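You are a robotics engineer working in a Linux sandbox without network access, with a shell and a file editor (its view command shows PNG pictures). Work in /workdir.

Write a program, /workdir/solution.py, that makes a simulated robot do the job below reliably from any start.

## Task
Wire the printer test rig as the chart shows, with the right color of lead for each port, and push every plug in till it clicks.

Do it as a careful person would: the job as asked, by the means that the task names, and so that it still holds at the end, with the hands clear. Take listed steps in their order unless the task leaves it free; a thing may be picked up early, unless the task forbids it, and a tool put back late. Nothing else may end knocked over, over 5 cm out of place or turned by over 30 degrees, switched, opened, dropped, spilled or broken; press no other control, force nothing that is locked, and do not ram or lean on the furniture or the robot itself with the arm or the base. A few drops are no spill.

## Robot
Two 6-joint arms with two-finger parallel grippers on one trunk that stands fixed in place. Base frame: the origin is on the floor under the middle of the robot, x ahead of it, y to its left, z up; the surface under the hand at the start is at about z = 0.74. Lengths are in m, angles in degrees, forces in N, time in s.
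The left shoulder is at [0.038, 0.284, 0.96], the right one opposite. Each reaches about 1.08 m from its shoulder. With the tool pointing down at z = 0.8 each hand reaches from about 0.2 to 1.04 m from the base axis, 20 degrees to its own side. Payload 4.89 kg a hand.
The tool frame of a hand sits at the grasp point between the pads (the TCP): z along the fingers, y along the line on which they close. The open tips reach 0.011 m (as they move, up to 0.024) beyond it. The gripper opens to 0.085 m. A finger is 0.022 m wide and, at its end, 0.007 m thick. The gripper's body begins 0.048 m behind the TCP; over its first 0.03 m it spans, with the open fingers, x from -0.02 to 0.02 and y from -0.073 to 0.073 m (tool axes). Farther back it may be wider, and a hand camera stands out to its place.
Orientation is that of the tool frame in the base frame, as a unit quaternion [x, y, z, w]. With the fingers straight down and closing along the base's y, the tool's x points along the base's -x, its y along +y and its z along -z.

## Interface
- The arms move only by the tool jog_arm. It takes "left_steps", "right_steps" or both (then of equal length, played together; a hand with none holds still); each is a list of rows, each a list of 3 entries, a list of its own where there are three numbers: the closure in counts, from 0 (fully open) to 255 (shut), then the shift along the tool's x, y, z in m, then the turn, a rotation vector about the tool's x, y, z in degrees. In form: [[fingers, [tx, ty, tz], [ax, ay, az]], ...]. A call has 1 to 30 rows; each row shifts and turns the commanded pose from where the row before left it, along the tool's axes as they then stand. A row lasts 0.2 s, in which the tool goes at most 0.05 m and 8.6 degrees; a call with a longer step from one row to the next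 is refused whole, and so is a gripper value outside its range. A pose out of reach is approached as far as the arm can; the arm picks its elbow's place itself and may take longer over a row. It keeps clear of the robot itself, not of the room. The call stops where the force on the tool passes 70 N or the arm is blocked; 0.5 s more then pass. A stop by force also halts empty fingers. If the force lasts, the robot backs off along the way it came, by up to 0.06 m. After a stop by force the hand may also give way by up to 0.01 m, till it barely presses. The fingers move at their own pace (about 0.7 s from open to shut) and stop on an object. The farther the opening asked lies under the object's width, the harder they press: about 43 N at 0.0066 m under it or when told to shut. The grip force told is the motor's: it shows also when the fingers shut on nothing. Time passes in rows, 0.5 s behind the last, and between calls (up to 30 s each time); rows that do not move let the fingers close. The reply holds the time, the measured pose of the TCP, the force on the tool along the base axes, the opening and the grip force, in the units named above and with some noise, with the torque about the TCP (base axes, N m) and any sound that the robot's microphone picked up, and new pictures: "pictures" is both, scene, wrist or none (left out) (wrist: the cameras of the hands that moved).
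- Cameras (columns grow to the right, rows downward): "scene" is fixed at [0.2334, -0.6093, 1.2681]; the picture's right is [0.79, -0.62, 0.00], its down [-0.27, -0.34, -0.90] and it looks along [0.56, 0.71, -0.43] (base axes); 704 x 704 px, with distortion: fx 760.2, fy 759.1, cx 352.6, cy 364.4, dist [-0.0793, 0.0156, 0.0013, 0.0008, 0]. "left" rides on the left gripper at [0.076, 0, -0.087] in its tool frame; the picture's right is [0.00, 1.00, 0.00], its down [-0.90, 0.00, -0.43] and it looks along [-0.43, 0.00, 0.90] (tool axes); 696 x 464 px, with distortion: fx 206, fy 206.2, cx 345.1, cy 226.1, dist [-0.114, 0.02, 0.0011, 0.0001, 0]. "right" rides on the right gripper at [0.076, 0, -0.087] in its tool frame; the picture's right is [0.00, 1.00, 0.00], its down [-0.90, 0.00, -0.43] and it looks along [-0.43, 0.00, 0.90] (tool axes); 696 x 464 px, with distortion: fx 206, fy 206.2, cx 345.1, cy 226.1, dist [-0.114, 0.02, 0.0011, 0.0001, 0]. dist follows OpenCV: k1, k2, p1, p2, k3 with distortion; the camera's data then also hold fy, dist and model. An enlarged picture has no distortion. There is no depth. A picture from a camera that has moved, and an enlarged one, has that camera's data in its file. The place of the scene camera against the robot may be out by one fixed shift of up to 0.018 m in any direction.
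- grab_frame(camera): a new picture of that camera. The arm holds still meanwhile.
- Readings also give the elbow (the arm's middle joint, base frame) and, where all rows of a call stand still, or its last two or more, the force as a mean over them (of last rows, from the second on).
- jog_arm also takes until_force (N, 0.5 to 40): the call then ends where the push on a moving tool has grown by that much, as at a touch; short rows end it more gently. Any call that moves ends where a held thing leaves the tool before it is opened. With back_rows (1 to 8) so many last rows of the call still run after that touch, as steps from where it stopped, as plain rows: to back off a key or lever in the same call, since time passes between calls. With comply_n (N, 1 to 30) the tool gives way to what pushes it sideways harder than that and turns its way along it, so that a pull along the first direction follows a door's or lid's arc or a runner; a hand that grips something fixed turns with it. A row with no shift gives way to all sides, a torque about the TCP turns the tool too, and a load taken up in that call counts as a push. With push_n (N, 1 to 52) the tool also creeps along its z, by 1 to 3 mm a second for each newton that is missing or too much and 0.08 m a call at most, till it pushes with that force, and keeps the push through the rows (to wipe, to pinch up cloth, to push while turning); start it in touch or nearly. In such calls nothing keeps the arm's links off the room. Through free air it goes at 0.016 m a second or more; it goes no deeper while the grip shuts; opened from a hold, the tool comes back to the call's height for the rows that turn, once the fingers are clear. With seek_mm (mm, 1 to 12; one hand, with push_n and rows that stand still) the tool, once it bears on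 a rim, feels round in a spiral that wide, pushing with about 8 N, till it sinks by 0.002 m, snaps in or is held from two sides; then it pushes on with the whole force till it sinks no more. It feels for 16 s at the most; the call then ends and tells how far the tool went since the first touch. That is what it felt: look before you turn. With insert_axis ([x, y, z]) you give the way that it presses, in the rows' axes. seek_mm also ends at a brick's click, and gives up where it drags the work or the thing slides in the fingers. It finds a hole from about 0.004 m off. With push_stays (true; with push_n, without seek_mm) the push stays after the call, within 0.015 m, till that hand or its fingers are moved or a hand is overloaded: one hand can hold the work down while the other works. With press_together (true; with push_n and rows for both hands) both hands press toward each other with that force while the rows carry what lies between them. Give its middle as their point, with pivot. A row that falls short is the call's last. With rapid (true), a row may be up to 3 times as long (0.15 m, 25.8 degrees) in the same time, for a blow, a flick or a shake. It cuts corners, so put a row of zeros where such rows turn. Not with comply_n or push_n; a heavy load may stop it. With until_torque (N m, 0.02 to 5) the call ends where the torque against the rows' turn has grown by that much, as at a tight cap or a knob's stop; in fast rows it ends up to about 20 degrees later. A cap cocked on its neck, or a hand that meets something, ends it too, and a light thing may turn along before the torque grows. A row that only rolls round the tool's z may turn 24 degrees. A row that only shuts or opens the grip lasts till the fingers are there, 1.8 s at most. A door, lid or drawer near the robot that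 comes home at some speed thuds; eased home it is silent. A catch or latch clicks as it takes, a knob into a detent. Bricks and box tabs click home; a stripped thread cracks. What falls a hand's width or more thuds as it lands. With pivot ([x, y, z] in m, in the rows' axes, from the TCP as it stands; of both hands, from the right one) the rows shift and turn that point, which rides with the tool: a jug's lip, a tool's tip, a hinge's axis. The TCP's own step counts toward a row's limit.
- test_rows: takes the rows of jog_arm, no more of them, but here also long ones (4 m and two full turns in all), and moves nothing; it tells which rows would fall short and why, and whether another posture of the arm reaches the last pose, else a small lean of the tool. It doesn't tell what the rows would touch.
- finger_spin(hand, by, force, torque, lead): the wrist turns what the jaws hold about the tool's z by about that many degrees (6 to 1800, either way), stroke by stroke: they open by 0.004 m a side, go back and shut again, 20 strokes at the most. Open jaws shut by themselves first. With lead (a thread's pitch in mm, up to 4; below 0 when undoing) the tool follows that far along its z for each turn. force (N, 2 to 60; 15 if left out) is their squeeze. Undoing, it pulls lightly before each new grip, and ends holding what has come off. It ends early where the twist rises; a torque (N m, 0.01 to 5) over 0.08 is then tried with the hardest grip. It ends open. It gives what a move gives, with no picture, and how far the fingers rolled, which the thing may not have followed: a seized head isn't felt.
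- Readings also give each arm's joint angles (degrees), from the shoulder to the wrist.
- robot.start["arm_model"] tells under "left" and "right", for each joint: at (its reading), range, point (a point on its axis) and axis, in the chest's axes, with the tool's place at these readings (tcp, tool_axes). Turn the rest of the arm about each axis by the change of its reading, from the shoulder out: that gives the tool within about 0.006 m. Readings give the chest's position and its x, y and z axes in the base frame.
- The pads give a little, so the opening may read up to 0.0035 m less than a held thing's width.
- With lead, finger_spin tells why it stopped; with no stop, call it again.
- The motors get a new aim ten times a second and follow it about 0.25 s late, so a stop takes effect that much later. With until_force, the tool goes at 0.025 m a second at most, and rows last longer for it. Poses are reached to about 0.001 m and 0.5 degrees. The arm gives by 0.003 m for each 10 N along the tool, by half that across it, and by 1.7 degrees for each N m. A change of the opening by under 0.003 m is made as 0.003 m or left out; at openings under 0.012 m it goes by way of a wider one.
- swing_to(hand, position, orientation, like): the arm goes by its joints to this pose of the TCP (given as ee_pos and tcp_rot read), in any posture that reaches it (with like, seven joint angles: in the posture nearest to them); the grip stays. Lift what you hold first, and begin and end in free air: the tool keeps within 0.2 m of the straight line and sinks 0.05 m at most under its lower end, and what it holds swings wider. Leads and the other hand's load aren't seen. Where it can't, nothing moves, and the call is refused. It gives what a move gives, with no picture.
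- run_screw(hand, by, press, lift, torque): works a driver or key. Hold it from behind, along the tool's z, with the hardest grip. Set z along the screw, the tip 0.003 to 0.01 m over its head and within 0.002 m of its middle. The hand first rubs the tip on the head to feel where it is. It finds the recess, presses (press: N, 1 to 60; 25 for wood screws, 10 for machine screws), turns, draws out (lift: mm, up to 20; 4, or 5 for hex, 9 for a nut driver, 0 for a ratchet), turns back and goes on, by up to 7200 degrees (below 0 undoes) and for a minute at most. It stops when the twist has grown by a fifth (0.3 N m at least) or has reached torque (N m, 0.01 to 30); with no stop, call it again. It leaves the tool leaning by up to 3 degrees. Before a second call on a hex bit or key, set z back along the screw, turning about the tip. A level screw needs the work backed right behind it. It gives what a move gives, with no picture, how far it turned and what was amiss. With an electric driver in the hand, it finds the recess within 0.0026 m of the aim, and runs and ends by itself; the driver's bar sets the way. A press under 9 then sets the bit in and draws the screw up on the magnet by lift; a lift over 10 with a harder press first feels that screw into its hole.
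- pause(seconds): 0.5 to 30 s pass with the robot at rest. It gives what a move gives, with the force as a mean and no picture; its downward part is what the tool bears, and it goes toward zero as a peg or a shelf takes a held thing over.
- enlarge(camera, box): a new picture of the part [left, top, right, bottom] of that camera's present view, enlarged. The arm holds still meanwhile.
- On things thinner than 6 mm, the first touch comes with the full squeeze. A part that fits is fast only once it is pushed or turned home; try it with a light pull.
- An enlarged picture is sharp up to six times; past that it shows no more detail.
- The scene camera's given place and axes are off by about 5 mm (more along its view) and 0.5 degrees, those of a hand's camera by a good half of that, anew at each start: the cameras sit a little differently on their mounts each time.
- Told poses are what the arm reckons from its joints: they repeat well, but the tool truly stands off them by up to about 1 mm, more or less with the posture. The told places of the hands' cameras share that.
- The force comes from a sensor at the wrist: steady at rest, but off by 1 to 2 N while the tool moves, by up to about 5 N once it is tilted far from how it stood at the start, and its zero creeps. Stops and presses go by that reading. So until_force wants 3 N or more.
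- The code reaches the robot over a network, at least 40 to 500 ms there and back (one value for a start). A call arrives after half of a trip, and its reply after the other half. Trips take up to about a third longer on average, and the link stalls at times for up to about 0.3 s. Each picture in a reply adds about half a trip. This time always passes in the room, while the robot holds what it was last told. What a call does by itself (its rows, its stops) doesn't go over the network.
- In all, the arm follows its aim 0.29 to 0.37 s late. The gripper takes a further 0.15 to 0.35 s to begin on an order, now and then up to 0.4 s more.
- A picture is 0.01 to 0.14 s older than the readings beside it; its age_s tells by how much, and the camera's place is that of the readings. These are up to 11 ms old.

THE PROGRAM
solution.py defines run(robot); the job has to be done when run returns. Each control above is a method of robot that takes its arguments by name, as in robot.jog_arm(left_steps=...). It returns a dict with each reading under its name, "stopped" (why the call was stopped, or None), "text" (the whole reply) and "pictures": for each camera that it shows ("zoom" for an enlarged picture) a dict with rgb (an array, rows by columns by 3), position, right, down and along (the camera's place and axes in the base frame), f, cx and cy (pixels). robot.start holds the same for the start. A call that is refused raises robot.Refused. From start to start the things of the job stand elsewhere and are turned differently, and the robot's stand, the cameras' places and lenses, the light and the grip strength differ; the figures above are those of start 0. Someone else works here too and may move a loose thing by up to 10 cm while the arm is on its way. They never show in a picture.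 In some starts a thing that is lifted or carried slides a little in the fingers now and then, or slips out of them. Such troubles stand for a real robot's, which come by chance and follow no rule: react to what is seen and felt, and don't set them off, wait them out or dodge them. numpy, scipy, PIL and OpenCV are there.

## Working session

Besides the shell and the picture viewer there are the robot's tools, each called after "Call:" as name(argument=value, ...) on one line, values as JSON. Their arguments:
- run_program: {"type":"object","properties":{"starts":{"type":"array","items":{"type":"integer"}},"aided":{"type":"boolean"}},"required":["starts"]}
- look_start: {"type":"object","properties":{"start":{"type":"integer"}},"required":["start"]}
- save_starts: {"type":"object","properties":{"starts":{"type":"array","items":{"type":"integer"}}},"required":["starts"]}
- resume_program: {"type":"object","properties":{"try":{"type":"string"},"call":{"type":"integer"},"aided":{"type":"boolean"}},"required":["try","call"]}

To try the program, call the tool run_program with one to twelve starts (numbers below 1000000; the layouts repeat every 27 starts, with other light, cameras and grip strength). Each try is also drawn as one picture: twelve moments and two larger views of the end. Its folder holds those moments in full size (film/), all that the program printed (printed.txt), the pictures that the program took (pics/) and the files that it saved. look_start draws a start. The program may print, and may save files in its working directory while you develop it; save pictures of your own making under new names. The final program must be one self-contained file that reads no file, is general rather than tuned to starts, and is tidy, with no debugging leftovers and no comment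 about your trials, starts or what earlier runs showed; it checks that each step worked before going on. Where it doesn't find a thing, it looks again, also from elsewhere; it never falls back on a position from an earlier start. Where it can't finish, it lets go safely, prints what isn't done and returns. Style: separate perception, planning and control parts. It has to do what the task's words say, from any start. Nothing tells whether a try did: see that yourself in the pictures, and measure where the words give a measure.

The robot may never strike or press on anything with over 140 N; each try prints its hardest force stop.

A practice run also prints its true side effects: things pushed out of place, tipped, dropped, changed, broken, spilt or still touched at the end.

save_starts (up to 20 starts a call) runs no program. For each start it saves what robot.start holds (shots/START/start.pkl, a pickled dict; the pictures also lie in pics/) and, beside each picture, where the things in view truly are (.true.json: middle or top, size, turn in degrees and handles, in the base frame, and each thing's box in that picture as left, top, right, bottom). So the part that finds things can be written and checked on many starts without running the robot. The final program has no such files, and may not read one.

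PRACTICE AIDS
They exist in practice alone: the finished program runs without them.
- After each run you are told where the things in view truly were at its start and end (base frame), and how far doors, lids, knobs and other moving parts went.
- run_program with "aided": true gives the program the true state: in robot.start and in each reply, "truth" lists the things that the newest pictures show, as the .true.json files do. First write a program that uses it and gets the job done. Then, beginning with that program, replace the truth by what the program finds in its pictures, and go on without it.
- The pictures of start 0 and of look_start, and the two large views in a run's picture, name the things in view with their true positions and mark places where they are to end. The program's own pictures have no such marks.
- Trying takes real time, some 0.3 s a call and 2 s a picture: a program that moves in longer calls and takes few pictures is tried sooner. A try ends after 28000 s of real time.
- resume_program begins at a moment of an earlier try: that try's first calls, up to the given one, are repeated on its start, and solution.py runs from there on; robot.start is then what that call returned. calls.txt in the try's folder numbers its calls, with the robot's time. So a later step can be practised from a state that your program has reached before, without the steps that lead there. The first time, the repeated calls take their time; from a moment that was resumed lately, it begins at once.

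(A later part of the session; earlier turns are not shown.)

View /workdir/v/a.png

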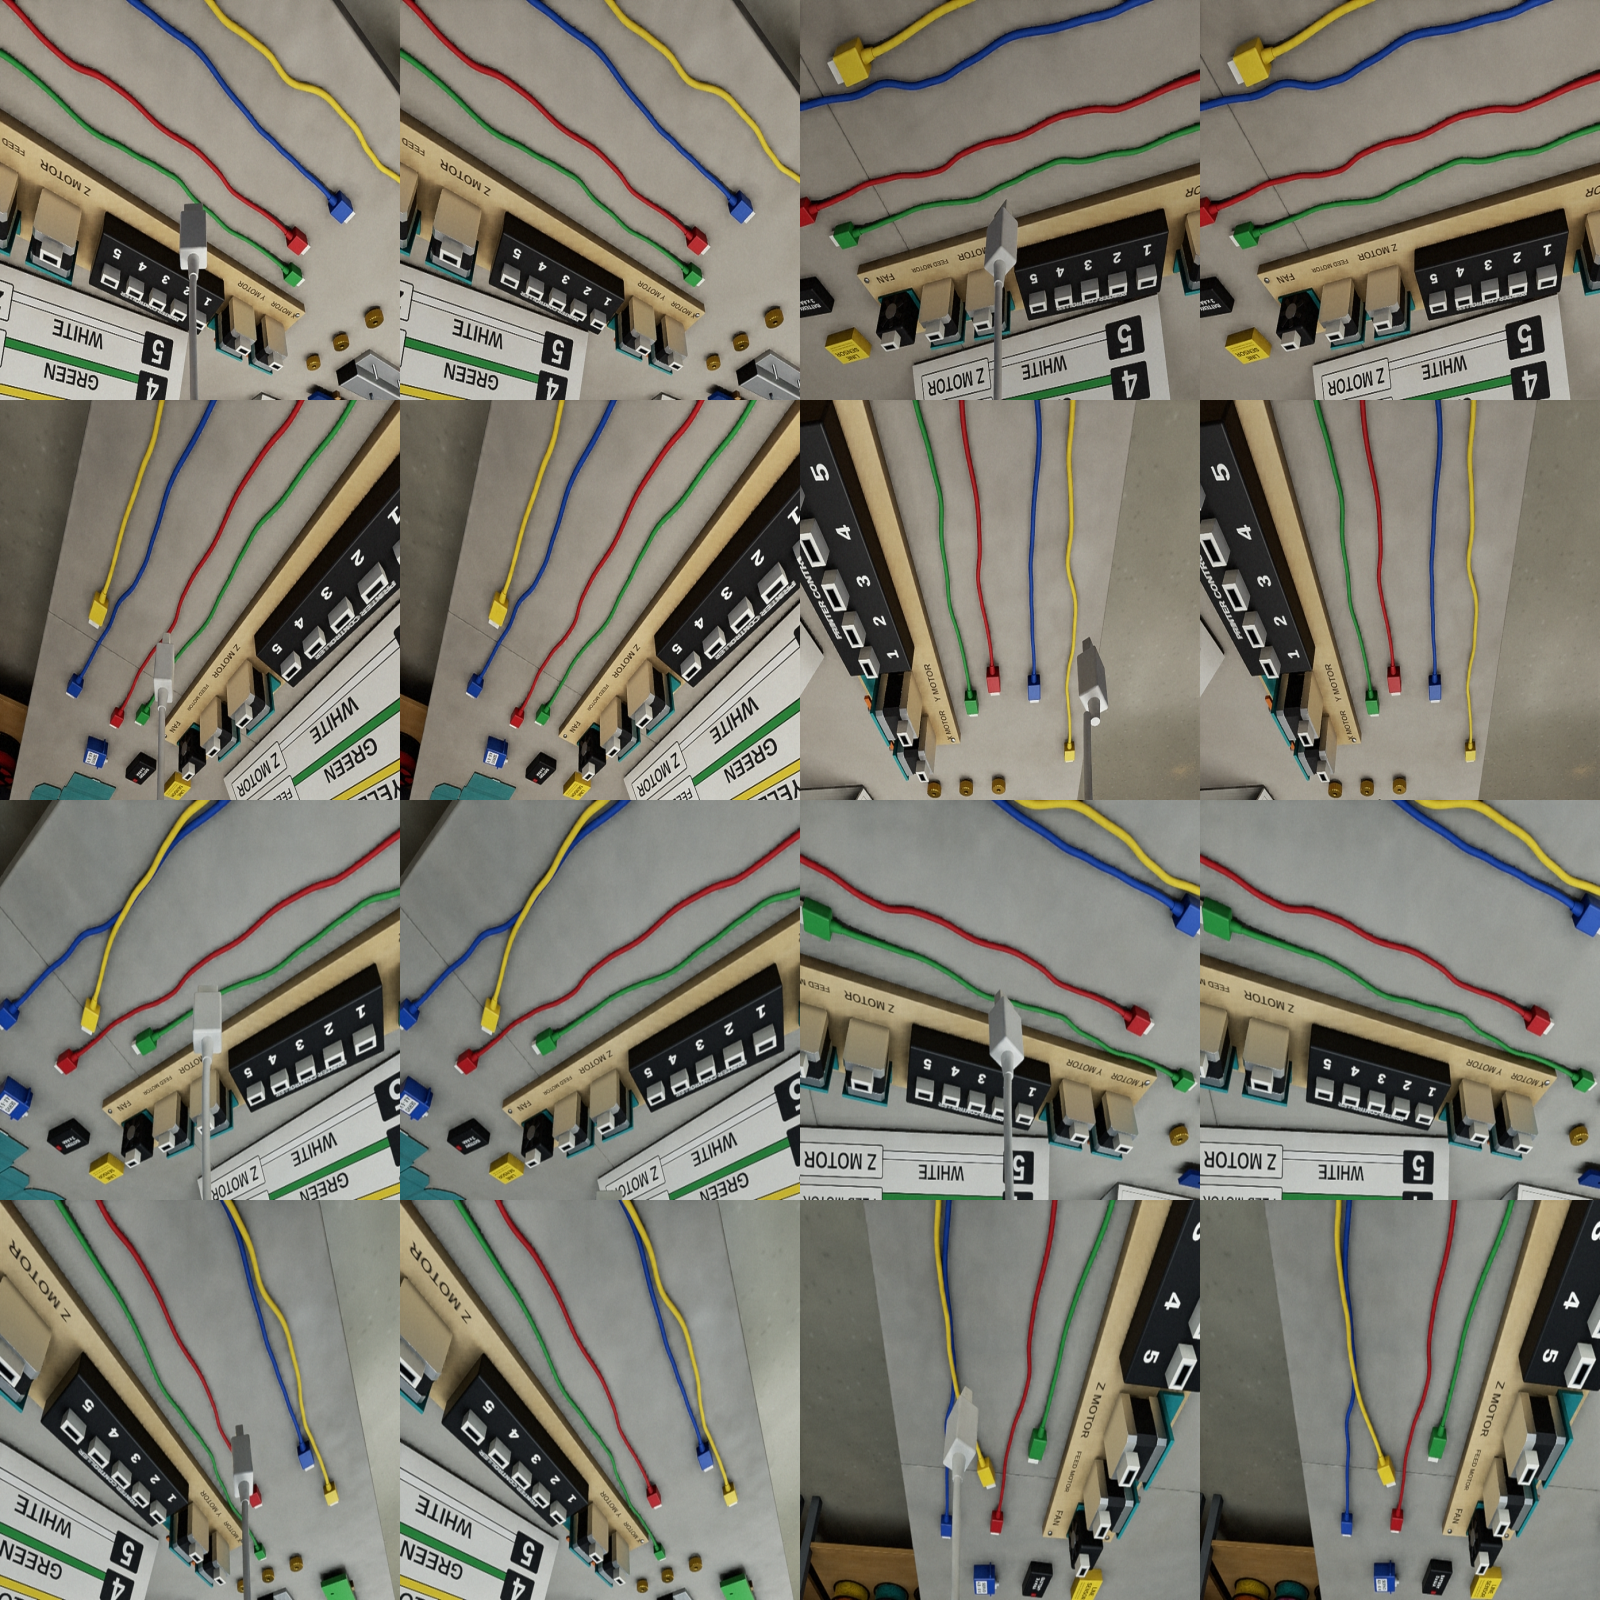

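```bash
cd /workdir && wc -l src/*.py && cat src/a_geom.py src/b_view.py
```

```text
   90 src/a_geom.py
  103 src/b_view.py
   74 src/c_rig.py
  168 src/d_chart.py
  146 src/e_table.py
  232 src/h_plan.py
  141 src/m_arms.py
  112 src/n_scout.py
  267 src/o_hands.py
  186 src/p_job.py
   67 src/z_dev.py
   36 src/z_force.py
   28 src/z_hang.py
   16 src/z_probe.py
   24 src/z_survey.py
 1690 total
"""Wires the printer test rig as its chart shows.

The hand cameras find the rig, read the chart and find the leads. Each lead is
taken by both plugs, one in each hand, and the plugs are pushed home in turn.
Lengths are in m, forces in N, angles in degrees; poses are 4 x 4 matrices.
"""
from dataclasses import dataclass

import cv2
import numpy as np
from scipy.optimize import least_squares, linear_sum_assignment
from scipy.spatial.transform import Rotation

# ----------------------------------------------------------------------------
# Geometry and the shapes of the parts
# ----------------------------------------------------------------------------

HANDS = ("left", "right")
SIDE = {"left": 1, "right": -1}
OTHER = {"left": "right", "right": "left"}
X, Y, Z = np.eye(3)
TOOL_DOWN = np.diag([-1.0, 1.0, -1.0])
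TABLE_HEIGHT = 0.74

# The rig's frame lies on the table under the middle port, x towards its back.
SOCKETS = np.array([[0.0, y, 0.048] for y in (0.064, 0.032, 0.0, -0.032, -0.064)]
                   + [[-0.017, y, 0.066] for y in (0.195, 0.130, -0.130, -0.195, -0.260)])
PORTS, DEVICES = range(5), range(5, 10)
SOCKET_SIZE, SOCKET_HOLE = (0.013, 0.020), (0.0066, 0.0136)
RIG_BLOCKS = ([(-0.059, 0.045, -0.294, 0.229, 0.012), (-0.038, 0.032, -0.084, 0.084, 0.036)]
              + [(-0.030, 0.030, y - 0.022, y + 0.022, 0.054) for y in SOCKETS[5:, 1]]
              + [(x - 0.007, x + 0.007, y - 0.010, y + 0.010, z) for x, y, z in SOCKETS])

# A plug's frame lies in the middle of its body's front, x towards the tip, z out of a flat side.
PLUG_LENGTH, PLUG_WIDTH, PLUG_THICKNESS = 0.024, 0.016, 0.012
TONGUE_LENGTH, TONGUE_WIDTH, TONGUE_THICKNESS = 0.009, 0.0125, 0.006
CORD_WIDTH, CORD_LENGTH = 0.0045, 0.41


def frame(axes=np.eye(3), origin=(0.0, 0.0, 0.0)):
    pose = np.eye(4)
    pose[:3, :3], pose[:3, 3] = axes, origin
    return pose


def turn(axis, degrees):
    return Rotation.from_rotvec(np.asarray(axis) * degrees, degrees=True).as_matrix()


def turn_vector(axes):
    return Rotation.from_matrix(axes).as_rotvec(degrees=True)


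def nudge(values):
    """The pose for a shift and a rotation vector (radians), given as six numbers."""
    return frame(Rotation.from_rotvec(values[3:6]).as_matrix(), values[:3])


def shifted(pose, shift):
    return frame(pose[:3, :3], pose[:3, 3] + shift)


def place(pose, points):
    return np.asarray(points, float) @ pose[:3, :3].T + pose[:3, 3]


def inverse(pose):
    return np.linalg.inv(pose)


def distance(a, b):
    return float(np.linalg.norm(a[:3, 3] - b[:3, 3]))


def heading(pose):
    return float(np.degrees(np.arctan2(pose[1, 0], pose[0, 0])))


def wrapped(degrees):
    return (degrees + 180) % 360 - 180


def corners(xs, ys, zs):
    return np.array([[x, y, z] for x in xs for y in ys for z in zs], float)


def tool_axes(yaw=0.0, tilt=0.0):
    """Fingers down, then tilted forward, then turned about the vertical."""
    return turn(Z, yaw) @ turn(Y, -tilt) @ TOOL_DOWN


# ----------------------------------------------------------------------------
# Perception: pictures
# ----------------------------------------------------------------------------

HUES = {"red": 355, "yellow": 52, "green": 135, "blue": 222}
COLOURS = (*HUES, "white")


def camera_pose(picture):
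    return frame(np.stack([picture[k] for k in ("right", "down", "along")], 1), picture["position"])


class Grid:
    """A raster on a plane: rows run along the plane's x, columns along its y."""

    def __init__(self, plane, xs, ys, step):
        self.plane, self.step = plane, step
        self.low = np.array([xs[0], ys[0]])
        self.shape = (int(round((xs[1] - xs[0]) / step)) + 1, int(round((ys[1] - ys[0]) / step)) + 1)

    def points(self, cells):
        flat = np.asarray(cells, float) * self.step + self.low
        return place(self.plane, np.concatenate([flat, np.zeros_like(flat[..., :1])], -1))

    def cells(self, points):
        return (place(inverse(self.plane), points)[..., :2] - self.low) / self.step

    def outline(self):
        return self.points(corners((0, self.shape[0] - 1), (0, self.shape[1] - 1), (0,))[:, :2])

    def fill(self, image, points, value):
        hull = cv2.convexHull(np.round(self.cells(points)[:, ::-1]).astype(np.int32))
        cv2.fillConvexPoly(image, hull, value)


class View:
    """An undistorted picture; mount is the camera's true pose against its told one."""

    def __init__(self, picture, mount):
        self.rgb = np.ascontiguousarray(picture["rgb"])
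        self.lens = np.array([[picture["f"], 0, picture["cx"]], [0, picture["f"], picture["cy"]], [0, 0, 1.0]])
        self.told, self.mount = camera_pose(picture), mount

    @property
    def pose(self):
        return self.told @ self.mount

    def project(self, points, mount=None):
        pose = self.pose if mount is None else self.told @ mount
        rays = place(inverse(pose), points) @ self.lens.T
        return rays[..., :2] / np.maximum(rays[..., 2:], 1e-6)

    def rays(self, pixels):
        pixels = np.asarray(pixels, float)
        rays = np.concatenate([pixels, np.ones_like(pixels[..., :1])], -1) @ np.linalg.inv(self.lens).T
        return rays @ self.pose[:3, :3].T

    def shows(self, points, margin=2):
        pixels = self.project(points)
        return bool(np.all(pixels > margin) and np.all(pixels < np.array(self.rgb.shape[1::-1]) - margin))

    def rectify(self, grid):
        """The picture as it lies on the grid's plane, and where it covers the grid."""
        local = inverse(self.pose) @ grid.plane
        warp = self.lens @ np.stack([local[:3, 1] * grid.step, local[:3, 0] * grid.step,
                                     place(local, [*grid.low, 0.0])], 1)
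        flags = cv2.INTER_LINEAR | cv2.WARP_INVERSE_MAP
        image = cv2.warpPerspective(self.rgb, warp, grid.shape[::-1], flags=flags, borderMode=cv2.BORDER_REPLICATE)
        seen = cv2.warpPerspective(np.full(self.rgb.shape[:2], 255, np.uint8), warp, grid.shape[::-1], flags=flags)
        return image, seen == 255


def grey(rgb):
    return cv2.cvtColor(rgb, cv2.COLOR_RGB2GRAY).astype(np.float32)


def disc(size):
    size = int(round(size)) | 1
    return cv2.getStructuringElement(cv2.MORPH_ELLIPSE, (size, size))


def ramp(values, low, high):
    return np.clip((values - low) / (high - low), 0, 1)


def tints(balanced):
    """How well each pixel of a white-balanced image fits each hue, from 0 to 1."""
    hue, saturation, value = cv2.split(cv2.cvtColor(balanced.astype(np.float32), cv2.COLOR_RGB2HSV))
    vivid = ramp(saturation, 0.2, 0.4) * ramp(value, 0.1, 0.2)
    return {name: vivid * ramp(np.abs(wrapped(hue - middle)), 30, 18) for name, middle in HUES.items()}


def peak(scores):
    """The highest score and its (row, column), to a fraction of a cell."""
    spot = np.array(np.unravel_index(np.argmax(scores), scores.shape))
    fine = spot.astype(float)
    for axis, step in enumerate(np.eye(2, dtype=int)):
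        if 0 < spot[axis] < scores.shape[axis] - 1:
            a, b, c = (float(scores[tuple(spot + k * step)]) for k in (-1, 0, 1))
            fine[axis] += 0.5 * (a - c) / min(a - 2 * b + c, -1e-9)
    return float(scores[tuple(spot)]), fine
```

```bash
cd /workdir && cat src/h_plan.py src/m_arms.py
```

```text
# ----------------------------------------------------------------------------
# Planning
# ----------------------------------------------------------------------------

FINGER_REACH, PAD_WIDTH, PAD_THICKNESS = 0.024, 0.022, 0.0075
AJAR_OPENING = 0.023
LONGEST_SPAN = CORD_LENGTH - 0.03
SEARCH_STEPS = (0, 0.002, -0.002, 0.004, -0.004, 0.001, -0.001, 0.0055)


def slanted_grasp():
    """The tool in the plug's frame: leaning 45 degrees back over the cord, the tongue left free."""
    axes = turn(Z, 180) @ tool_axes(tilt=-45)
    lowest_corner = np.array([-PLUG_LENGTH / 2 - 0.0015, 0, 0.001 - PLUG_THICKNESS / 2])
    return frame(axes, lowest_corner - axes @ [-PAD_WIDTH / 2, 0, FINGER_REACH])


GRASP = slanted_grasp()


def tail_of(plug):
    return place(plug, -X * (PLUG_LENGTH + 0.006))


def seat_of(rig, socket):
    """The pose of a plug that is home in a socket."""
    return rig @ frame(np.stack([-Z, -Y, -X], 1), SOCKETS[socket])


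def tool_yaw(tool):
    return float(np.degrees(np.arctan2(-tool[0, 1], tool[1, 1])))


def yaw_over(plug):
    """The yaw of a tool that closes across a plug, within the wrist's comfortable range."""
    yaw = wrapped(heading(plug) - 180)
    return yaw if abs(yaw) < 125 else wrapped(yaw - 180)


def lifted(plug, tool):
    """The upright tool pose that holds a plug over where it was grasped, with some slack in its cord."""
    return frame(tool_axes(tool_yaw(tool)), tool[:3, 3] + 0.08 * Z - 0.04 * plug[:3, 0])


def halfway(start, goal):
    """The tool pose between two others by which the wrist does not wind the wrong way round."""
    return frame(turn(Z, (tool_yaw(goal) - tool_yaw(start)) / 2) @ start[:3, :3], (start[:3, 3] + goal[:3, 3]) / 2)


def carrying_pose(rig, hand, middle):
    """A tool pose between table and rig, for a lead that is carried with its middle at this y."""
    return rig @ frame(tool_axes(-45 * SIDE[hand]), (-0.175, middle + 0.15 * SIDE[hand], 0.22))


def waiting_pose(rig, y, back=0.12, height=0.18):
    """A tool pose in front of the rig in which a held plug points down."""
    return rig @ frame(tool_axes(0, 45), (-back, y, height))


def ready_poses(rig, y, hand="left"):
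    """One hand in front of a socket at this y, the other beside it within the cord's length."""
    return {hand: waiting_pose(rig, y), OTHER[hand]: waiting_pose(rig, y - 0.25 * SIDE[hand])}


def gripper_points(inner, opening):
    """Points on the gripper as its fingers close from an opening to an inner width."""
    pad = opening / 2 + PAD_THICKNESS
    half = [corners(np.linspace(-1, 1, 9) * PAD_WIDTH / 2, np.linspace(inner / 2, pad, 5), FINGER_REACH - np.arange(4) * 0.004),
            corners(np.linspace(-0.009, 0.009, 4), (pad, pad + 0.0045, pad + 0.009), (0.012, 0.004, -0.013)),
            corners((-0.04, 0.04, 0.095), (0.0, 0.04), (-0.08, -0.12))]
    half += [corners((-0.016, 0, 0.016), [y], [z])
             for y, z in ((0.045, -0.027), (0.052, -0.035), (0.06, -0.046), (0.07, -0.058), (0.07, -0.08))]
    half = np.concatenate(half)
    return np.concatenate([half, half * [1, -1, 1]])


class Reach:
    """Tells from the arm's model whether a pose leaves the elbow well bent."""

    def __init__(self, start, hand):
        model = start["arm_model"][hand]
        points, axes = np.array(model["point"]), np.array(model["axis"])
        across = axes[1] * np.sign(axes[1, 1])
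        self.shoulder = np.array(start["chest position"]) + points[0]
        self.offset = (points[6] - points[0]) @ across
        self.upper, self.fore = (np.linalg.norm(np.cross(points[a] - points[b], across)) for a, b in ((3, 1), (4, 3)))
        self.knuckle = abs((points[6] - points[5]) @ axes[5])
        self.hand = abs((model["tcp"] - points[5]) @ axes[6])

    def allows(self, tool):
        wrist = tool[:3, 3] - self.hand * tool[:3, 2] - self.shoulder
        out = np.hypot(*wrist[:2])
        if out < 0.3 or abs(tool_yaw(tool)) > 135:
            return False
        across = turn(Z, np.degrees(np.arctan2(wrist[1], wrist[0]) - np.arcsin(self.offset / out))) @ Y
        forward = np.cross(tool[:3, 2], across)
        span = np.linalg.norm(wrist - self.offset * across - self.knuckle * forward / np.linalg.norm(forward))
        return span ** 2 < self.upper ** 2 + self.fore ** 2 + 2 * self.upper * self.fore * np.cos(np.radians(28))


class PickPlanner:
    """Decides whether a plug can be grasped where it lies, and else how to shift it to where it can."""

    def __init__(self, table, colour, plug, reach):
        self.table, self.colour, self.plug, self.reach = table, colour, plug, reach
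        self.level = table.rig[2, 3]
        self.heights = table.heights(colour, [plug])

    def clear(self, points, heights, margin=0.003):
        under = self.table.sample(heights, points[None])[0]
        if np.any((under > 0) & (points[:, 2] - self.level < under + 0.0005)):
            return False
        x, y, z = place(inverse(self.table.rig), points).T
        plugged = [(sx - 0.006, sx + 0.006, sy - 0.008, sy + 0.008, sz + 0.04) for sx, sy, sz in SOCKETS]
        return not any(np.any((x > x0 - margin) & (x < x1 + margin) & (y > y0 - margin) & (y < y1 + margin)
                              & (z < top + 0.001)) for x0, x1, y0, y1, top in RIG_BLOCKS + plugged)

    def can_grasp(self, plug=None, heights=None, margin=0.003):
        tool = (self.plug if plug is None else plug) @ GRASP
        return (self.reach.allows(tool) and self.reach.allows(shifted(tool, 0.04 * Z))
                and self.clear(place(tool, gripper_points(PLUG_WIDTH + 0.004, AJAR_OPENING)),
                               self.heights if heights is None else heights, margin))

    def pinch(self):
        """A free grip from above on the plug or else on its cord: (tool pose, width held), or None."""
        options = [(self.plug @ frame(origin=X * (slide - PLUG_LENGTH / 2)), lean, tip_height, PLUG_WIDTH)
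                   for lean, tip_height in ((0, 0.002), (0, 0.0058), (13, 0.001), (-13, 0.001))
                   for slide in (0, -0.006, 0.006, -0.012, 0.012)]
        options += [(spot, 0, 0.0008, CORD_WIDTH) for spot in self.table.cord_from(self.colour, self.plug, 0.07)[3:]]
        for spot, lean, tip_height, width in options:
            points = gripper_points(width + 0.004, width + AJAR_OPENING - PLUG_WIDTH)
            tool = frame(turn(spot[:3, 0], lean) @ tool_axes(yaw_over(spot)), spot[:3, 3])
            tool = tool @ frame(origin=-Z * (FINGER_REACH - PLUG_THICKNESS / 2))
            tool = shifted(tool, Z * (self.level + tip_height - place(tool, points)[:, 2].min()))
            if self.reach.allows(tool) and self.clear(place(tool, points), self.heights, 0.001):
                return tool, width
        return None

    def free_place(self, pinch, anchor, nearest_x, least_shift):
        """Where to take the pinch so that the plug can be grasped: a tool pose, or None."""
        longest = max(np.linalg.norm(tail_of(self.plug) - anchor), LONGEST_SPAN)
        options = []
        for shift in corners(np.arange(-0.09, 0.091, 0.006), np.arange(-0.06, 0.061, 0.015), [0]):
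            origin = self.plug[:3, 3] + shift
            outward = np.degrees(np.arctan2(*(origin - anchor)[1::-1]))
            if np.linalg.norm(shift) >= least_shift and origin[0] > nearest_x:
                options += [(np.linalg.norm(shift) + 0.001 * abs(wrapped(yaw - outward)), yaw, origin)
                            for yaw in (outward, 90, -90, 135, -135, 180)
                            if abs(tool_yaw(pinch) + wrapped(yaw - heading(self.plug))) < 135]
        plugs = [frame(turn(Z, yaw), origin) for _, yaw, origin in sorted(options, key=lambda option: option[0])[:600]]
        footprint = corners(np.linspace(-PLUG_LENGTH - 0.01, TONGUE_LENGTH, 12), (-0.007, 0, 0.007), [0])
        for spare in (0.006, 0.002):
            roomy = cv2.dilate(self.heights, disc(2 * spare / self.table.grid.step))
            roomy[~self.table.seen] = 0.003
            for plug in plugs:
                tool = plug @ inverse(self.plug) @ pinch
                if (np.linalg.norm(tail_of(plug) - anchor) <= longest
                        and self.table.sample(roomy, place(plug, footprint)[None]).max() == 0
                        and self.can_grasp(plug, roomy, 0.003 + spare) and self.reach.allows(tool)):
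                    return tool
        return None


def by_hand(plugs):
    """The left plug of a lead for the left hand, the right one for the right."""
    return dict(zip(HANDS, sorted(plugs, key=lambda plug: -plug[1, 3])))


def laid_out(plugs):
    """True if a lead shows both plugs, well apart and not curled back on itself."""
    return (len(plugs) == 2 and abs(plugs[0][1, 3] - plugs[1][1, 3]) > 0.25
            and all(SIDE[hand] * plug[1, 0] > -0.3 for hand, plug in by_hand(plugs).items()))


def next_lead(table, colours, reach, setbacks):
    """The lead that is easiest to take now: on top, with free plugs, and near the robot."""
    def effort(colour):
        plugs = by_hand(table.plugs[colour])
        blocked = sum(not PickPlanner(table, colour, plug, reach[hand]).can_grasp() for hand, plug in plugs.items())
        return (3 * (not table.uncovered(colour)) + blocked + 2 * (not laid_out(table.plugs[colour]))
                + 1.5 * setbacks[colour] + np.mean([plug[0, 3] for plug in plugs.values()]))

    return min(colours, key=effort)


def ways_to_begin(table, colour, reach):
    """Pairs of a hand and a plug by which to take up a lead, the best first."""
    def effort(way):
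        hand, plug = way
        return ((not PickPlanner(table, colour, plug, reach[hand]).can_grasp())
                - 4 * SIDE[hand] * (plug[1, 3] - table.rig[1, 3] + 0.1 * plug[1, 0]))

    if laid_out(table.plugs[colour]):
        return list(by_hand(table.plugs[colour]).items())
    return sorted(((hand, plug) for hand in HANDS for plug in table.plugs[colour]), key=effort)


def free_lane(table, colour, nearest_x):
    """Poses for a lead's plugs, by hand, that lay it out straight where least is in the way."""
    heights, half = table.heights(colour, table.plugs[colour]), CORD_LENGTH / 2 + PLUG_LENGTH
    along = corners((-0.008, 0, 0.008), np.linspace(-half, half, 60), [0])
    ends = corners(np.linspace(-0.024, 0.024, 13), np.outer((-1, 1), half + np.linspace(-0.05, 0.04, 19)).ravel(), [0])

    def clutter(middle):
        x, y, _ = place(inverse(table.rig), middle[:3, 3])
        return (table.sample(heights, place(middle, along)[None]).mean()
                + 3 * table.sample(heights, place(middle, ends)[None]).mean()
                + 0.05 * max(nearest_x + 0.03 - middle[0, 3], x + 0.12, 0) + 0.003 * np.hypot(x + 0.15, y + 0.03))

    xs = np.arange(-0.09, min(nearest_x - table.rig[0, 3], -0.1), -0.005)
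    middle = min((table.rig @ frame(origin=spot) for spot in corners(xs, np.arange(-0.1, 0.061, 0.01), [0])),
                 key=clutter)
    return {hand: middle @ frame(turn(Z, 90 * side), (0, side * half, PLUG_THICKNESS / 2))
            for hand, side in SIDE.items()}


def pay_out_poses(plug, reach, crosswise):
    """Tool poses that hang a lead over its lane's far end, then pay it out towards this plug's place.

    Held crosswise, the lead comes to lie rolled by a quarter turn.
    """
    outward = plug[:3, 0]
    yaw, forward = (0, 0.035) if crosswise else (tool_yaw(plug @ GRASP), 0)

    def over(inward, height, tilt=45):
        return frame(tool_axes(yaw, 45 if crosswise else tilt), plug[:3, 3] + height * Z - inward * outward - forward * X)

    inward = next((way for way in np.arange(0.44, 0.1, -0.02) if reach.allows(over(way, 0.43))), 0.1)
    return [over(inward, 0.43), over(inward, 0.385), over(0.7 * inward, 0.33, 35), over(0.3 * inward, 0.21, 15),
            over(0.06, 0.11) if crosswise else lifted(plug, plug @ GRASP)]


# ----------------------------------------------------------------------------
# Control: arms and cameras
# ----------------------------------------------------------------------------

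ROW_TIME, MOST_ROWS = 0.2, 30
ARM_STIFFNESS, SCATTER = 1900, 0.0004
OPEN, AJAR, NARROW, SHUT = 0, 185, 219, 255
CLICKS = ("snap", "click")
MOST_SETBACKS = 12


class Trouble(Exception):
    """A step did not work out as planned."""


class Arms:
    """Moves the hands through poses; aim is where each hand is taken to be commanded."""

    def __init__(self, robot):
        self.robot, self.reading = robot, robot.start
        self.aim = {hand: self.pose(hand) for hand in HANDS}
        self.closure = dict.fromkeys(HANDS, OPEN)
        self.sounds = ""

    def pose(self, hand):
        return frame(Rotation.from_quat(self.reading[hand + "_tcp_rot"]).as_matrix(), self.reading[hand + "_ee_pos"])

    def height(self, hand):
        return self.reading[hand + "_ee_pos"][2]

    def upthrust(self, hand):
        return self.reading[hand + "_wrist_force"][2]

    def opening(self, hand):
        return self.reading[hand + "_opening"]

    def heard(self, *words):
        """True if one of these sounds has come since this was last asked."""
        found = any(word in self.sounds for word in words)
        for word in words:
            self.sounds = self.sounds.replace(word, "")
        return found

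    def call(self, control, **arguments):
        try:
            reply = getattr(self.robot, control)(**arguments)
        except self.robot.Refused as refusal:
            raise Trouble(f"the robot refused a call ({refusal})") from refusal
        self.sounds += f" {reply.get('heard') or ''}"
        return reply

    def rest(self, seconds=0.5):
        self.reading = self.call("pause", seconds=seconds)

    def rows(self, legs, speed):
        """Rows that take the hands through legs, each a {hand: pose}, and the poses they end in."""
        at = {hand: self.aim[hand] for leg in legs for hand in leg}
        rows = {hand: [] for hand in at}
        for leg in legs:
            ways = {hand: inverse(at[hand]) @ leg.get(hand, at[hand]) for hand in at}
            count = max(max(np.linalg.norm(way[:3, 3]) / (speed * ROW_TIME),
                            np.linalg.norm(turn_vector(way[:3, :3])) / np.clip(60 * speed, 2, 8), 1)
                        for way in ways.values())
            count = int(np.ceil(count))
            for hand, way in ways.items():
                spin = turn_vector(way[:3, :3]) / count
                rows[hand] += [[self.closure[hand], (turn(spin, -done) @ way[:3, 3] / count).tolist(), spin.tolist()]
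                               for done in range(count)]
            at.update(leg)
        return rows, at

    def play(self, legs, speed, **options):
        """Plays the legs; False if the robot stopped on the way."""
        rows, ends = self.rows(legs, speed)
        for first in range(0, len(next(iter(rows.values()))), MOST_ROWS):
            steps = {hand + "_steps": some[first:first + MOST_ROWS] for hand, some in rows.items()}
            self.reading = self.call("jog_arm", **steps, **options)
            if self.reading["stopped"]:
                self.aim = {hand: self.pose(hand) for hand in HANDS}
                return False
        self.aim.update(ends)
        return True

    def move(self, *legs, speed=0.2):
        """A move through free air, which has to arrive; the aims are then corrected by the readings."""
        goals = {hand: pose for leg in legs for hand, pose in leg.items()}
        for way in (legs, [goals]):
            if not self.play(way, speed):
                raise Trouble(f"a move was cut short ({self.reading['stopped']})")
            misses = {hand: (goal - self.pose(hand))[:3, 3] for hand, goal in goals.items()}
            for hand, miss in misses.items():
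                self.aim[hand] = shifted(self.pose(hand), np.clip(miss / 2, -SCATTER, SCATTER))
            if max(map(np.linalg.norm, misses.values())) < 0.012:
                return
        raise Trouble("a hand did not get where it was sent")

    def travel(self, hand, goal, speed=0.2):
        """Moves a hand to a pose without winding its wrist the wrong way round."""
        start, legs = self.aim[hand], [{hand: goal}]
        if abs(tool_yaw(goal) - tool_yaw(start)) > 150:
            legs.insert(0, {hand: halfway(start, goal)})
        self.move(*legs, speed=speed)

    def feel(self, hand, *poses, force=5, speed=0.025):
        """Moves through poses until the push has grown by a force; True if it has."""
        return not self.play([{hand: pose} for pose in poses], speed, until_force=force)

    def grip(self, hand, closure):
        self.closure[hand] = closure
        self.play([{hand: self.aim[hand]}], 0.1)


class Eyes:
    """Takes enlarged pictures with the hand cameras."""

    def __init__(self, arms):
        self.arms = arms
        self.whole = {hand: arms.robot.start["pictures"][hand] for hand in HANDS}
        self.seat = {hand: inverse(arms.pose(hand)) @ camera_pose(self.whole[hand]) for hand in HANDS}
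        self.mount = {hand: np.eye(4) for hand in HANDS}

    def pose_to_see(self, hand, point, axes, away):
        """The tool pose from which the camera sees a point well clear of the fingers."""
        seat = self.seat[hand]
        sight = seat[:3, :3] @ turn(X, 15) @ Z
        return frame(axes, point - axes @ (seat[:3, 3] + away * sight))

    def look(self, hand, points):
        """A view that takes in these points as far as the camera covers them."""
        whole = self.whole[hand]
        local = place(inverse(self.arms.pose(hand) @ self.seat[hand]), points)
        local[:, 2] = np.maximum(local[:, 2], 0.45 * np.linalg.norm(local, axis=1))
        lens = np.array([[whole["f"], 0, whole["cx"]], [0, whole["f"], whole["cy"]], [0, 0, 1.0]])
        pixels = cv2.projectPoints(local, np.zeros(3), np.zeros(3), lens, np.array(whole.get("dist", [0.0] * 5)))[0]
        size = np.array(whole["rgb"].shape[1::-1])
        half = np.clip(np.ptp(pixels[:, 0], axis=0) / 2, size / 12, (size - 1) / 2)
        middle = np.clip((pixels[:, 0].min(0) + pixels[:, 0].max(0)) / 2, half, size - 1 - half)
        box = [int(value) for value in (*(middle - half), *(middle + half))]
        return View(self.arms.call("enlarge", camera=hand, box=box)["pictures"]["zoom"], self.mount[hand])
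```

```bash
cd /workdir && cat src/o_hands.py
```

```text
# ----------------------------------------------------------------------------
# Control: handling the leads
# ----------------------------------------------------------------------------

class Hands:
    """Takes plugs from the table, carries them and lays them down.

    holding has each busy hand's pose in its plug's frame, and places where each hand last found a plug.
    """

    def __init__(self, arms, scout, nearest_x):
        self.arms, self.scout, self.rig, self.nearest_x = arms, scout, scout.rig, nearest_x
        self.reach = {hand: Reach(arms.robot.start, hand) for hand in HANDS}
        self.holding, self.places, self.misfits = {}, {}, set()

    def grips(self, hand, width=PLUG_WIDTH):
        return -0.0025 < self.arms.opening(hand) - width < 0.0015

    def note_losses(self):
        lost = [hand for hand in self.holding if self.arms.opening(hand) < 0.008]
        for hand in lost:
            del self.holding[hand]
        return lost

    def check_grips(self):
        lost = self.note_losses()
        if lost:
            raise Trouble(f"a plug slipped from the {lost[0]} hand")

    def carry(self, *legs, speed=0.12):
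        self.arms.move(*legs, speed=speed)
        self.check_grips()

    def close_on(self, hand, tool, width):
        """Lowers the hand and shuts it; True if it then holds the cord or plug of this width, or the plug on its side."""
        arms, widths = self.arms, (width, min(width, PLUG_THICKNESS))
        arms.closure[hand] = AJAR if width == PLUG_WIDTH else NARROW
        arms.travel(hand, shifted(tool, 0.022 * Z))
        arms.feel(hand, shifted(tool, 0.016 * Z), tool)
        if arms.height(hand) < tool[2, 3] + 0.002:
            arms.grip(hand, SHUT)
            if any(self.grips(hand, width) for width in widths):
                return True
            arms.grip(hand, AJAR)
        arms.move({hand: shifted(tool, 0.05 * Z)})
        return False

    def set_down(self, hand, tool):
        """Lowers what a hand holds to a pose or until it rests, and lets go."""
        arms = self.arms
        arms.feel(hand, shifted(tool, 0.001 * Z))
        arms.grip(hand, AJAR)
        self.holding.pop(hand, None)
        arms.move({hand: shifted(arms.aim[hand], 0.05 * Z)})

    def lift(self, hand, plug, tool):
        """Lifts the plug that a hand has closed on."""
        self.holding[hand] = shifted(inverse(plug) @ tool, Z * (self.arms.height(hand) - tool[2, 3]))
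        self.places[hand] = plug
        self.carry({hand: shifted(tool, 0.04 * Z - 0.01 * plug[:3, 0])}, {hand: lifted(plug, tool)})

    def shift_plug(self, hand, planner, anchor, least_shift):
        """Pinches a plug and moves it to a free place, or else lifts it; returns where it should now lie."""
        arms, pinch = self.arms, planner.pinch()
        target = pinch and planner.free_place(pinch[0], anchor, self.nearest_x, least_shift)
        if pinch is None or (target is None and pinch[1] == CORD_WIDTH):
            raise Trouble(f"there is no room to take the {planner.colour} plug")
        tool, width = pinch
        if not self.close_on(hand, tool, width):
            return planner.plug
        if target is None or not self.grips(hand, width):
            self.misfits.add(hand)
            self.lift(hand, planner.plug, tool)
            return planner.plug
        arms.move(*({hand: shifted(pose, 0.018 * Z)} for pose in (tool, halfway(tool, target), target)), speed=0.1)
        self.set_down(hand, target)
        return target @ inverse(tool) @ planner.plug

    def take(self, hand, colour, plug, anchor=None):
        """Grasps a plug and lifts it; anchor is where the cord's other end is, unless the other hand has it."""
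        missed = 0
        if anchor is None:
            anchor = tail_of(self.arms.aim[OTHER[hand]] @ inverse(self.holding[OTHER[hand]]))
        self.misfits.discard(hand)
        for _ in range(6):
            self.check_grips()
            table, plug = self.scout.look_closely(hand, colour, plug)
            planner = PickPlanner(table, colour, plug, self.reach[hand])
            if missed >= 2 or not planner.can_grasp():
                plug, missed = self.shift_plug(hand, planner, anchor, 0.015 if missed else 0.0), 0
            elif self.close_on(hand, plug @ GRASP, PLUG_WIDTH):
                self.lift(hand, plug, plug @ GRASP)
            else:
                missed += 1
            if hand in self.holding:
                return
        raise Trouble(f"the {colour} plug could not be grasped")

    def stand_by(self, hand, aside=0.42):
        """Takes an empty hand out of the other's way."""
        self.arms.travel(hand, self.rig @ frame(tool_axes(), (-0.2, aside * SIDE[hand], 0.28)))

    def back_away(self, hand):
        """Takes a hand up and away from the rig and the table; an empty one opens first."""
        arms = self.arms
        if hand not in self.holding:
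            arms.grip(hand, AJAR)
        tool = arms.pose(hand)
        x, _, z = place(inverse(self.rig), tool[:3, 3])
        if z < 0.1 or (x > -0.11 and tool[2, 2] > -0.95):
            self.carry({hand: shifted(tool, 0.03 * Z)},
                       {hand: shifted(tool, self.rig[:3, :3] @ [min(-0.12 - x, 0), 0, max(0.14 - z, 0.05)])})

    def let_go(self):
        for hand in list(self.holding):
            self.arms.grip(hand, OPEN)
            del self.holding[hand]

    def badly_held(self):
        """The hands that have a plug in a pinch, by its flat sides, or so that it would not go in."""
        return [hand for hand in self.holding if hand in self.misfits or not self.grips(hand)]

    def is_low(self, hand):
        return self.arms.height(hand) < self.rig[2, 3] + 0.125

    def put_back(self, hand, lane):
        """Lays one hand's plug down at its end of the lane, after drawing it straight if the other hand holds on."""
        arms, tool, both = self.arms, lane[hand] @ self.holding[hand], len(self.holding) == 2
        if both and not self.is_low(hand):
            middle = place(inverse(self.rig), sum(arms.aim[each][:3, 3] for each in HANDS) / 2)[1]
            self.carry({each: carrying_pose(self.rig, each, middle) for each in HANDS})
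        goals = {each: lifted(lane[each], lane[each] @ grasp) for each, grasp in self.holding.items()}
        self.carry({each: halfway(arms.aim[each], goal) for each, goal in goals.items()}, goals)
        if both:
            slack = shifted(tool, 0.085 * Z - 0.015 * lane[hand][:3, 0])
            self.carry({hand: slack})
            arms.feel(hand, shifted(slack, 0.07 * lane[hand][:3, 0]), force=3, speed=0.01)
            arms.rest(3.0)
            self.carry({hand: slack})
        self.carry({hand: shifted(tool, 0.025 * Z)})
        self.set_down(hand, tool)
        self.places[hand] = lane[hand]
        arms.move({hand: shifted(goals[hand], 0.1 * Z)})

    def pay_out(self, hand, lane, rolled):
        """Draws a lead up by the held plug till it hangs free, and lays its loose end down along the lane."""
        arms, start = self.arms, self.arms.aim[hand]
        top, *way = pay_out_poses(lane[hand], self.reach[hand], rolled == self.grips(hand))
        self.stand_by(OTHER[hand])
        clear = frame(tool_axes((tool_yaw(start) + tool_yaw(top)) / 2),
                      [min(top[0, 3], self.rig[0, 3] - 0.17), start[1, 3], top[2, 3] - 0.09])
        if arms.feel(hand, clear, force=12):
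            raise Trouble("the lead caught on something")
        self.carry({hand: top}, speed=0.08)
        arms.rest(2.0)
        self.carry(*({hand: pose} for pose in way), speed=0.08)


class Plugger:
    """Puts held plugs into the rig's sockets and takes them out again."""

    def __init__(self, arms, hands, rig_by_hand):
        self.arms, self.hands, self.rig, self.rig_by_hand = arms, hands, hands.rig, rig_by_hand
        self.bias = {hand: np.zeros(3) for hand in HANDS}
        self.entered, self.plugged = set(), set()

    def home(self, hand, socket):
        """The tool pose that has a grasped plug home in a socket."""
        return shifted(seat_of(self.rig_by_hand[hand], socket), self.bias[hand]) @ self.hands.holding.get(hand, GRASP)

    def press(self, hand, poses, speed=0.008):
        self.arms.play([{hand: pose} for pose in (*poses, poses[-1])], speed)
        self.hands.check_grips()

    def rub_in(self, hand, rim):
        """Rubs the tongue round on a socket's rim, then pushes; True if it has sunk into the hole."""
        loop = [shifted(rim, self.rig[:3, :3] @ (np.array(point) / 1000))
                for point in ((1, 0, -5), (1, 2.4, -5), (1, -2.4, -5), (-1, -2.4, -5), (-1, 2.4, -5), (0, 0, -5))]
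        self.press(hand, loop + [shifted(rim, -0.011 * Z)])
        return self.arms.height(hand) < rim[2, 3] - 0.0016

    def push_home(self, hand, unloaded):
        """Pushes a plug that stands in its socket, harder and harder, and eases off; True if it clicked."""
        arms, clicked = self.arms, self.arms.heard(*CLICKS)
        for force in (26, 33, 38):
            if not clicked:
                deeper = np.clip(force - (arms.upthrust(hand) - unloaded), 2, force) / ARM_STIFFNESS
                goal = frame(arms.aim[hand][:3, :3], [*arms.pose(hand)[:2, 3], arms.aim[hand][2, 3] - deeper])
                self.press(hand, [goal])
                clicked = arms.heard(*CLICKS)
        self.press(hand, [frame(arms.aim[hand][:3, :3], arms.pose(hand)[:3, 3])], speed=0.05)
        return clicked

    def find_hole(self, hand, socket, home):
        """Sets the tongue on the socket and searches till it enters; returns the unloaded force reading."""
        arms, over = self.arms, shifted(home, (TONGUE_LENGTH + 0.005) * Z)
        self.hands.carry({hand: shifted(home, 0.04 * Z - 0.06 * self.rig[:3, 0])}, {hand: shifted(home, 0.02 * Z)})
        unloaded = arms.upthrust(hand)
        arms.heard(*CLICKS)
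        self.entered.add(socket)
        arms.feel(hand, over, shifted(home, 0.002 * Z), force=4, speed=0.015)
        self.hands.check_grips()
        level = arms.height(hand) - home[2, 3]
        for back in SEARCH_STEPS:
            rim = shifted(home, level * Z + back * self.rig[:3, 0])
            if back:
                self.hands.carry({hand: shifted(arms.aim[hand], 0.014 * Z)}, {hand: shifted(rim, 0.003 * Z)}, speed=0.04)
            if self.rub_in(hand, rim):
                return unloaded
        self.hands.misfits.add(hand)
        self.hands.carry({hand: shifted(arms.aim[hand], 0.025 * Z)}, speed=0.04)
        raise Trouble("a plug did not go into its socket")

    def insert(self, hand, socket):
        """Puts the held plug home, lets go of it and draws back."""
        home = self.home(hand, socket)
        clicked = self.push_home(hand, self.find_hole(hand, socket, home))
        miss = (self.arms.pose(hand) - home)[:3, 3]
        self.release(hand)
        if clicked:
            self.bias[hand] += 0.4 * np.clip(miss, -0.002, 0.002) * [1, 1, 0]
            self.plugged.add(socket)
        elif not self.press_again(hand, socket):
            raise Trouble("a plug did not stay in its socket")

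    def release(self, hand):
        self.arms.grip(hand, AJAR)
        self.hands.holding.pop(hand, None)
        self.arms.move({hand: self.arms.aim[hand] @ frame(origin=-0.04 * Z)}, speed=0.08)

    def take_seated(self, hand, socket):
        """Grasps the plug that stands in a socket; False if there is none."""
        arms, tool = self.arms, shifted(self.home(hand, socket), 0.0015 * Z)
        arms.closure[hand] = AJAR
        arms.move({hand: tool @ frame(origin=-0.04 * Z)}, speed=0.12)
        arms.feel(hand, tool @ frame(origin=-0.03 * Z), tool)
        arms.grip(hand, SHUT)
        if self.hands.grips(hand):
            self.hands.holding[hand] = GRASP
            self.hands.misfits.discard(hand)
            return True
        self.release(hand)
        self.forget(socket)
        return False

    def press_again(self, hand, socket):
        """Takes a fresh grip on a plug in its socket and pushes it hard; True if it is then fully down."""
        if not self.take_seated(hand, socket):
            return False
        self.plugged.add(socket)
        self.push_home(hand, self.arms.upthrust(hand))
        self.release(hand)
        return True

    def unplug(self, hand, socket):
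        """Draws the plug that may stand in a socket out by its body."""
        if hand in self.hands.holding or self.take_seated(hand, socket):
            self.plugged.discard(socket)
            self.hands.carry({hand: shifted(self.arms.aim[hand], 0.035 * Z)}, speed=0.025)
            self.arms.heard("pop")
            self.forget(socket)

    def forget(self, socket):
        self.entered.discard(socket)
        self.plugged.discard(socket)
```

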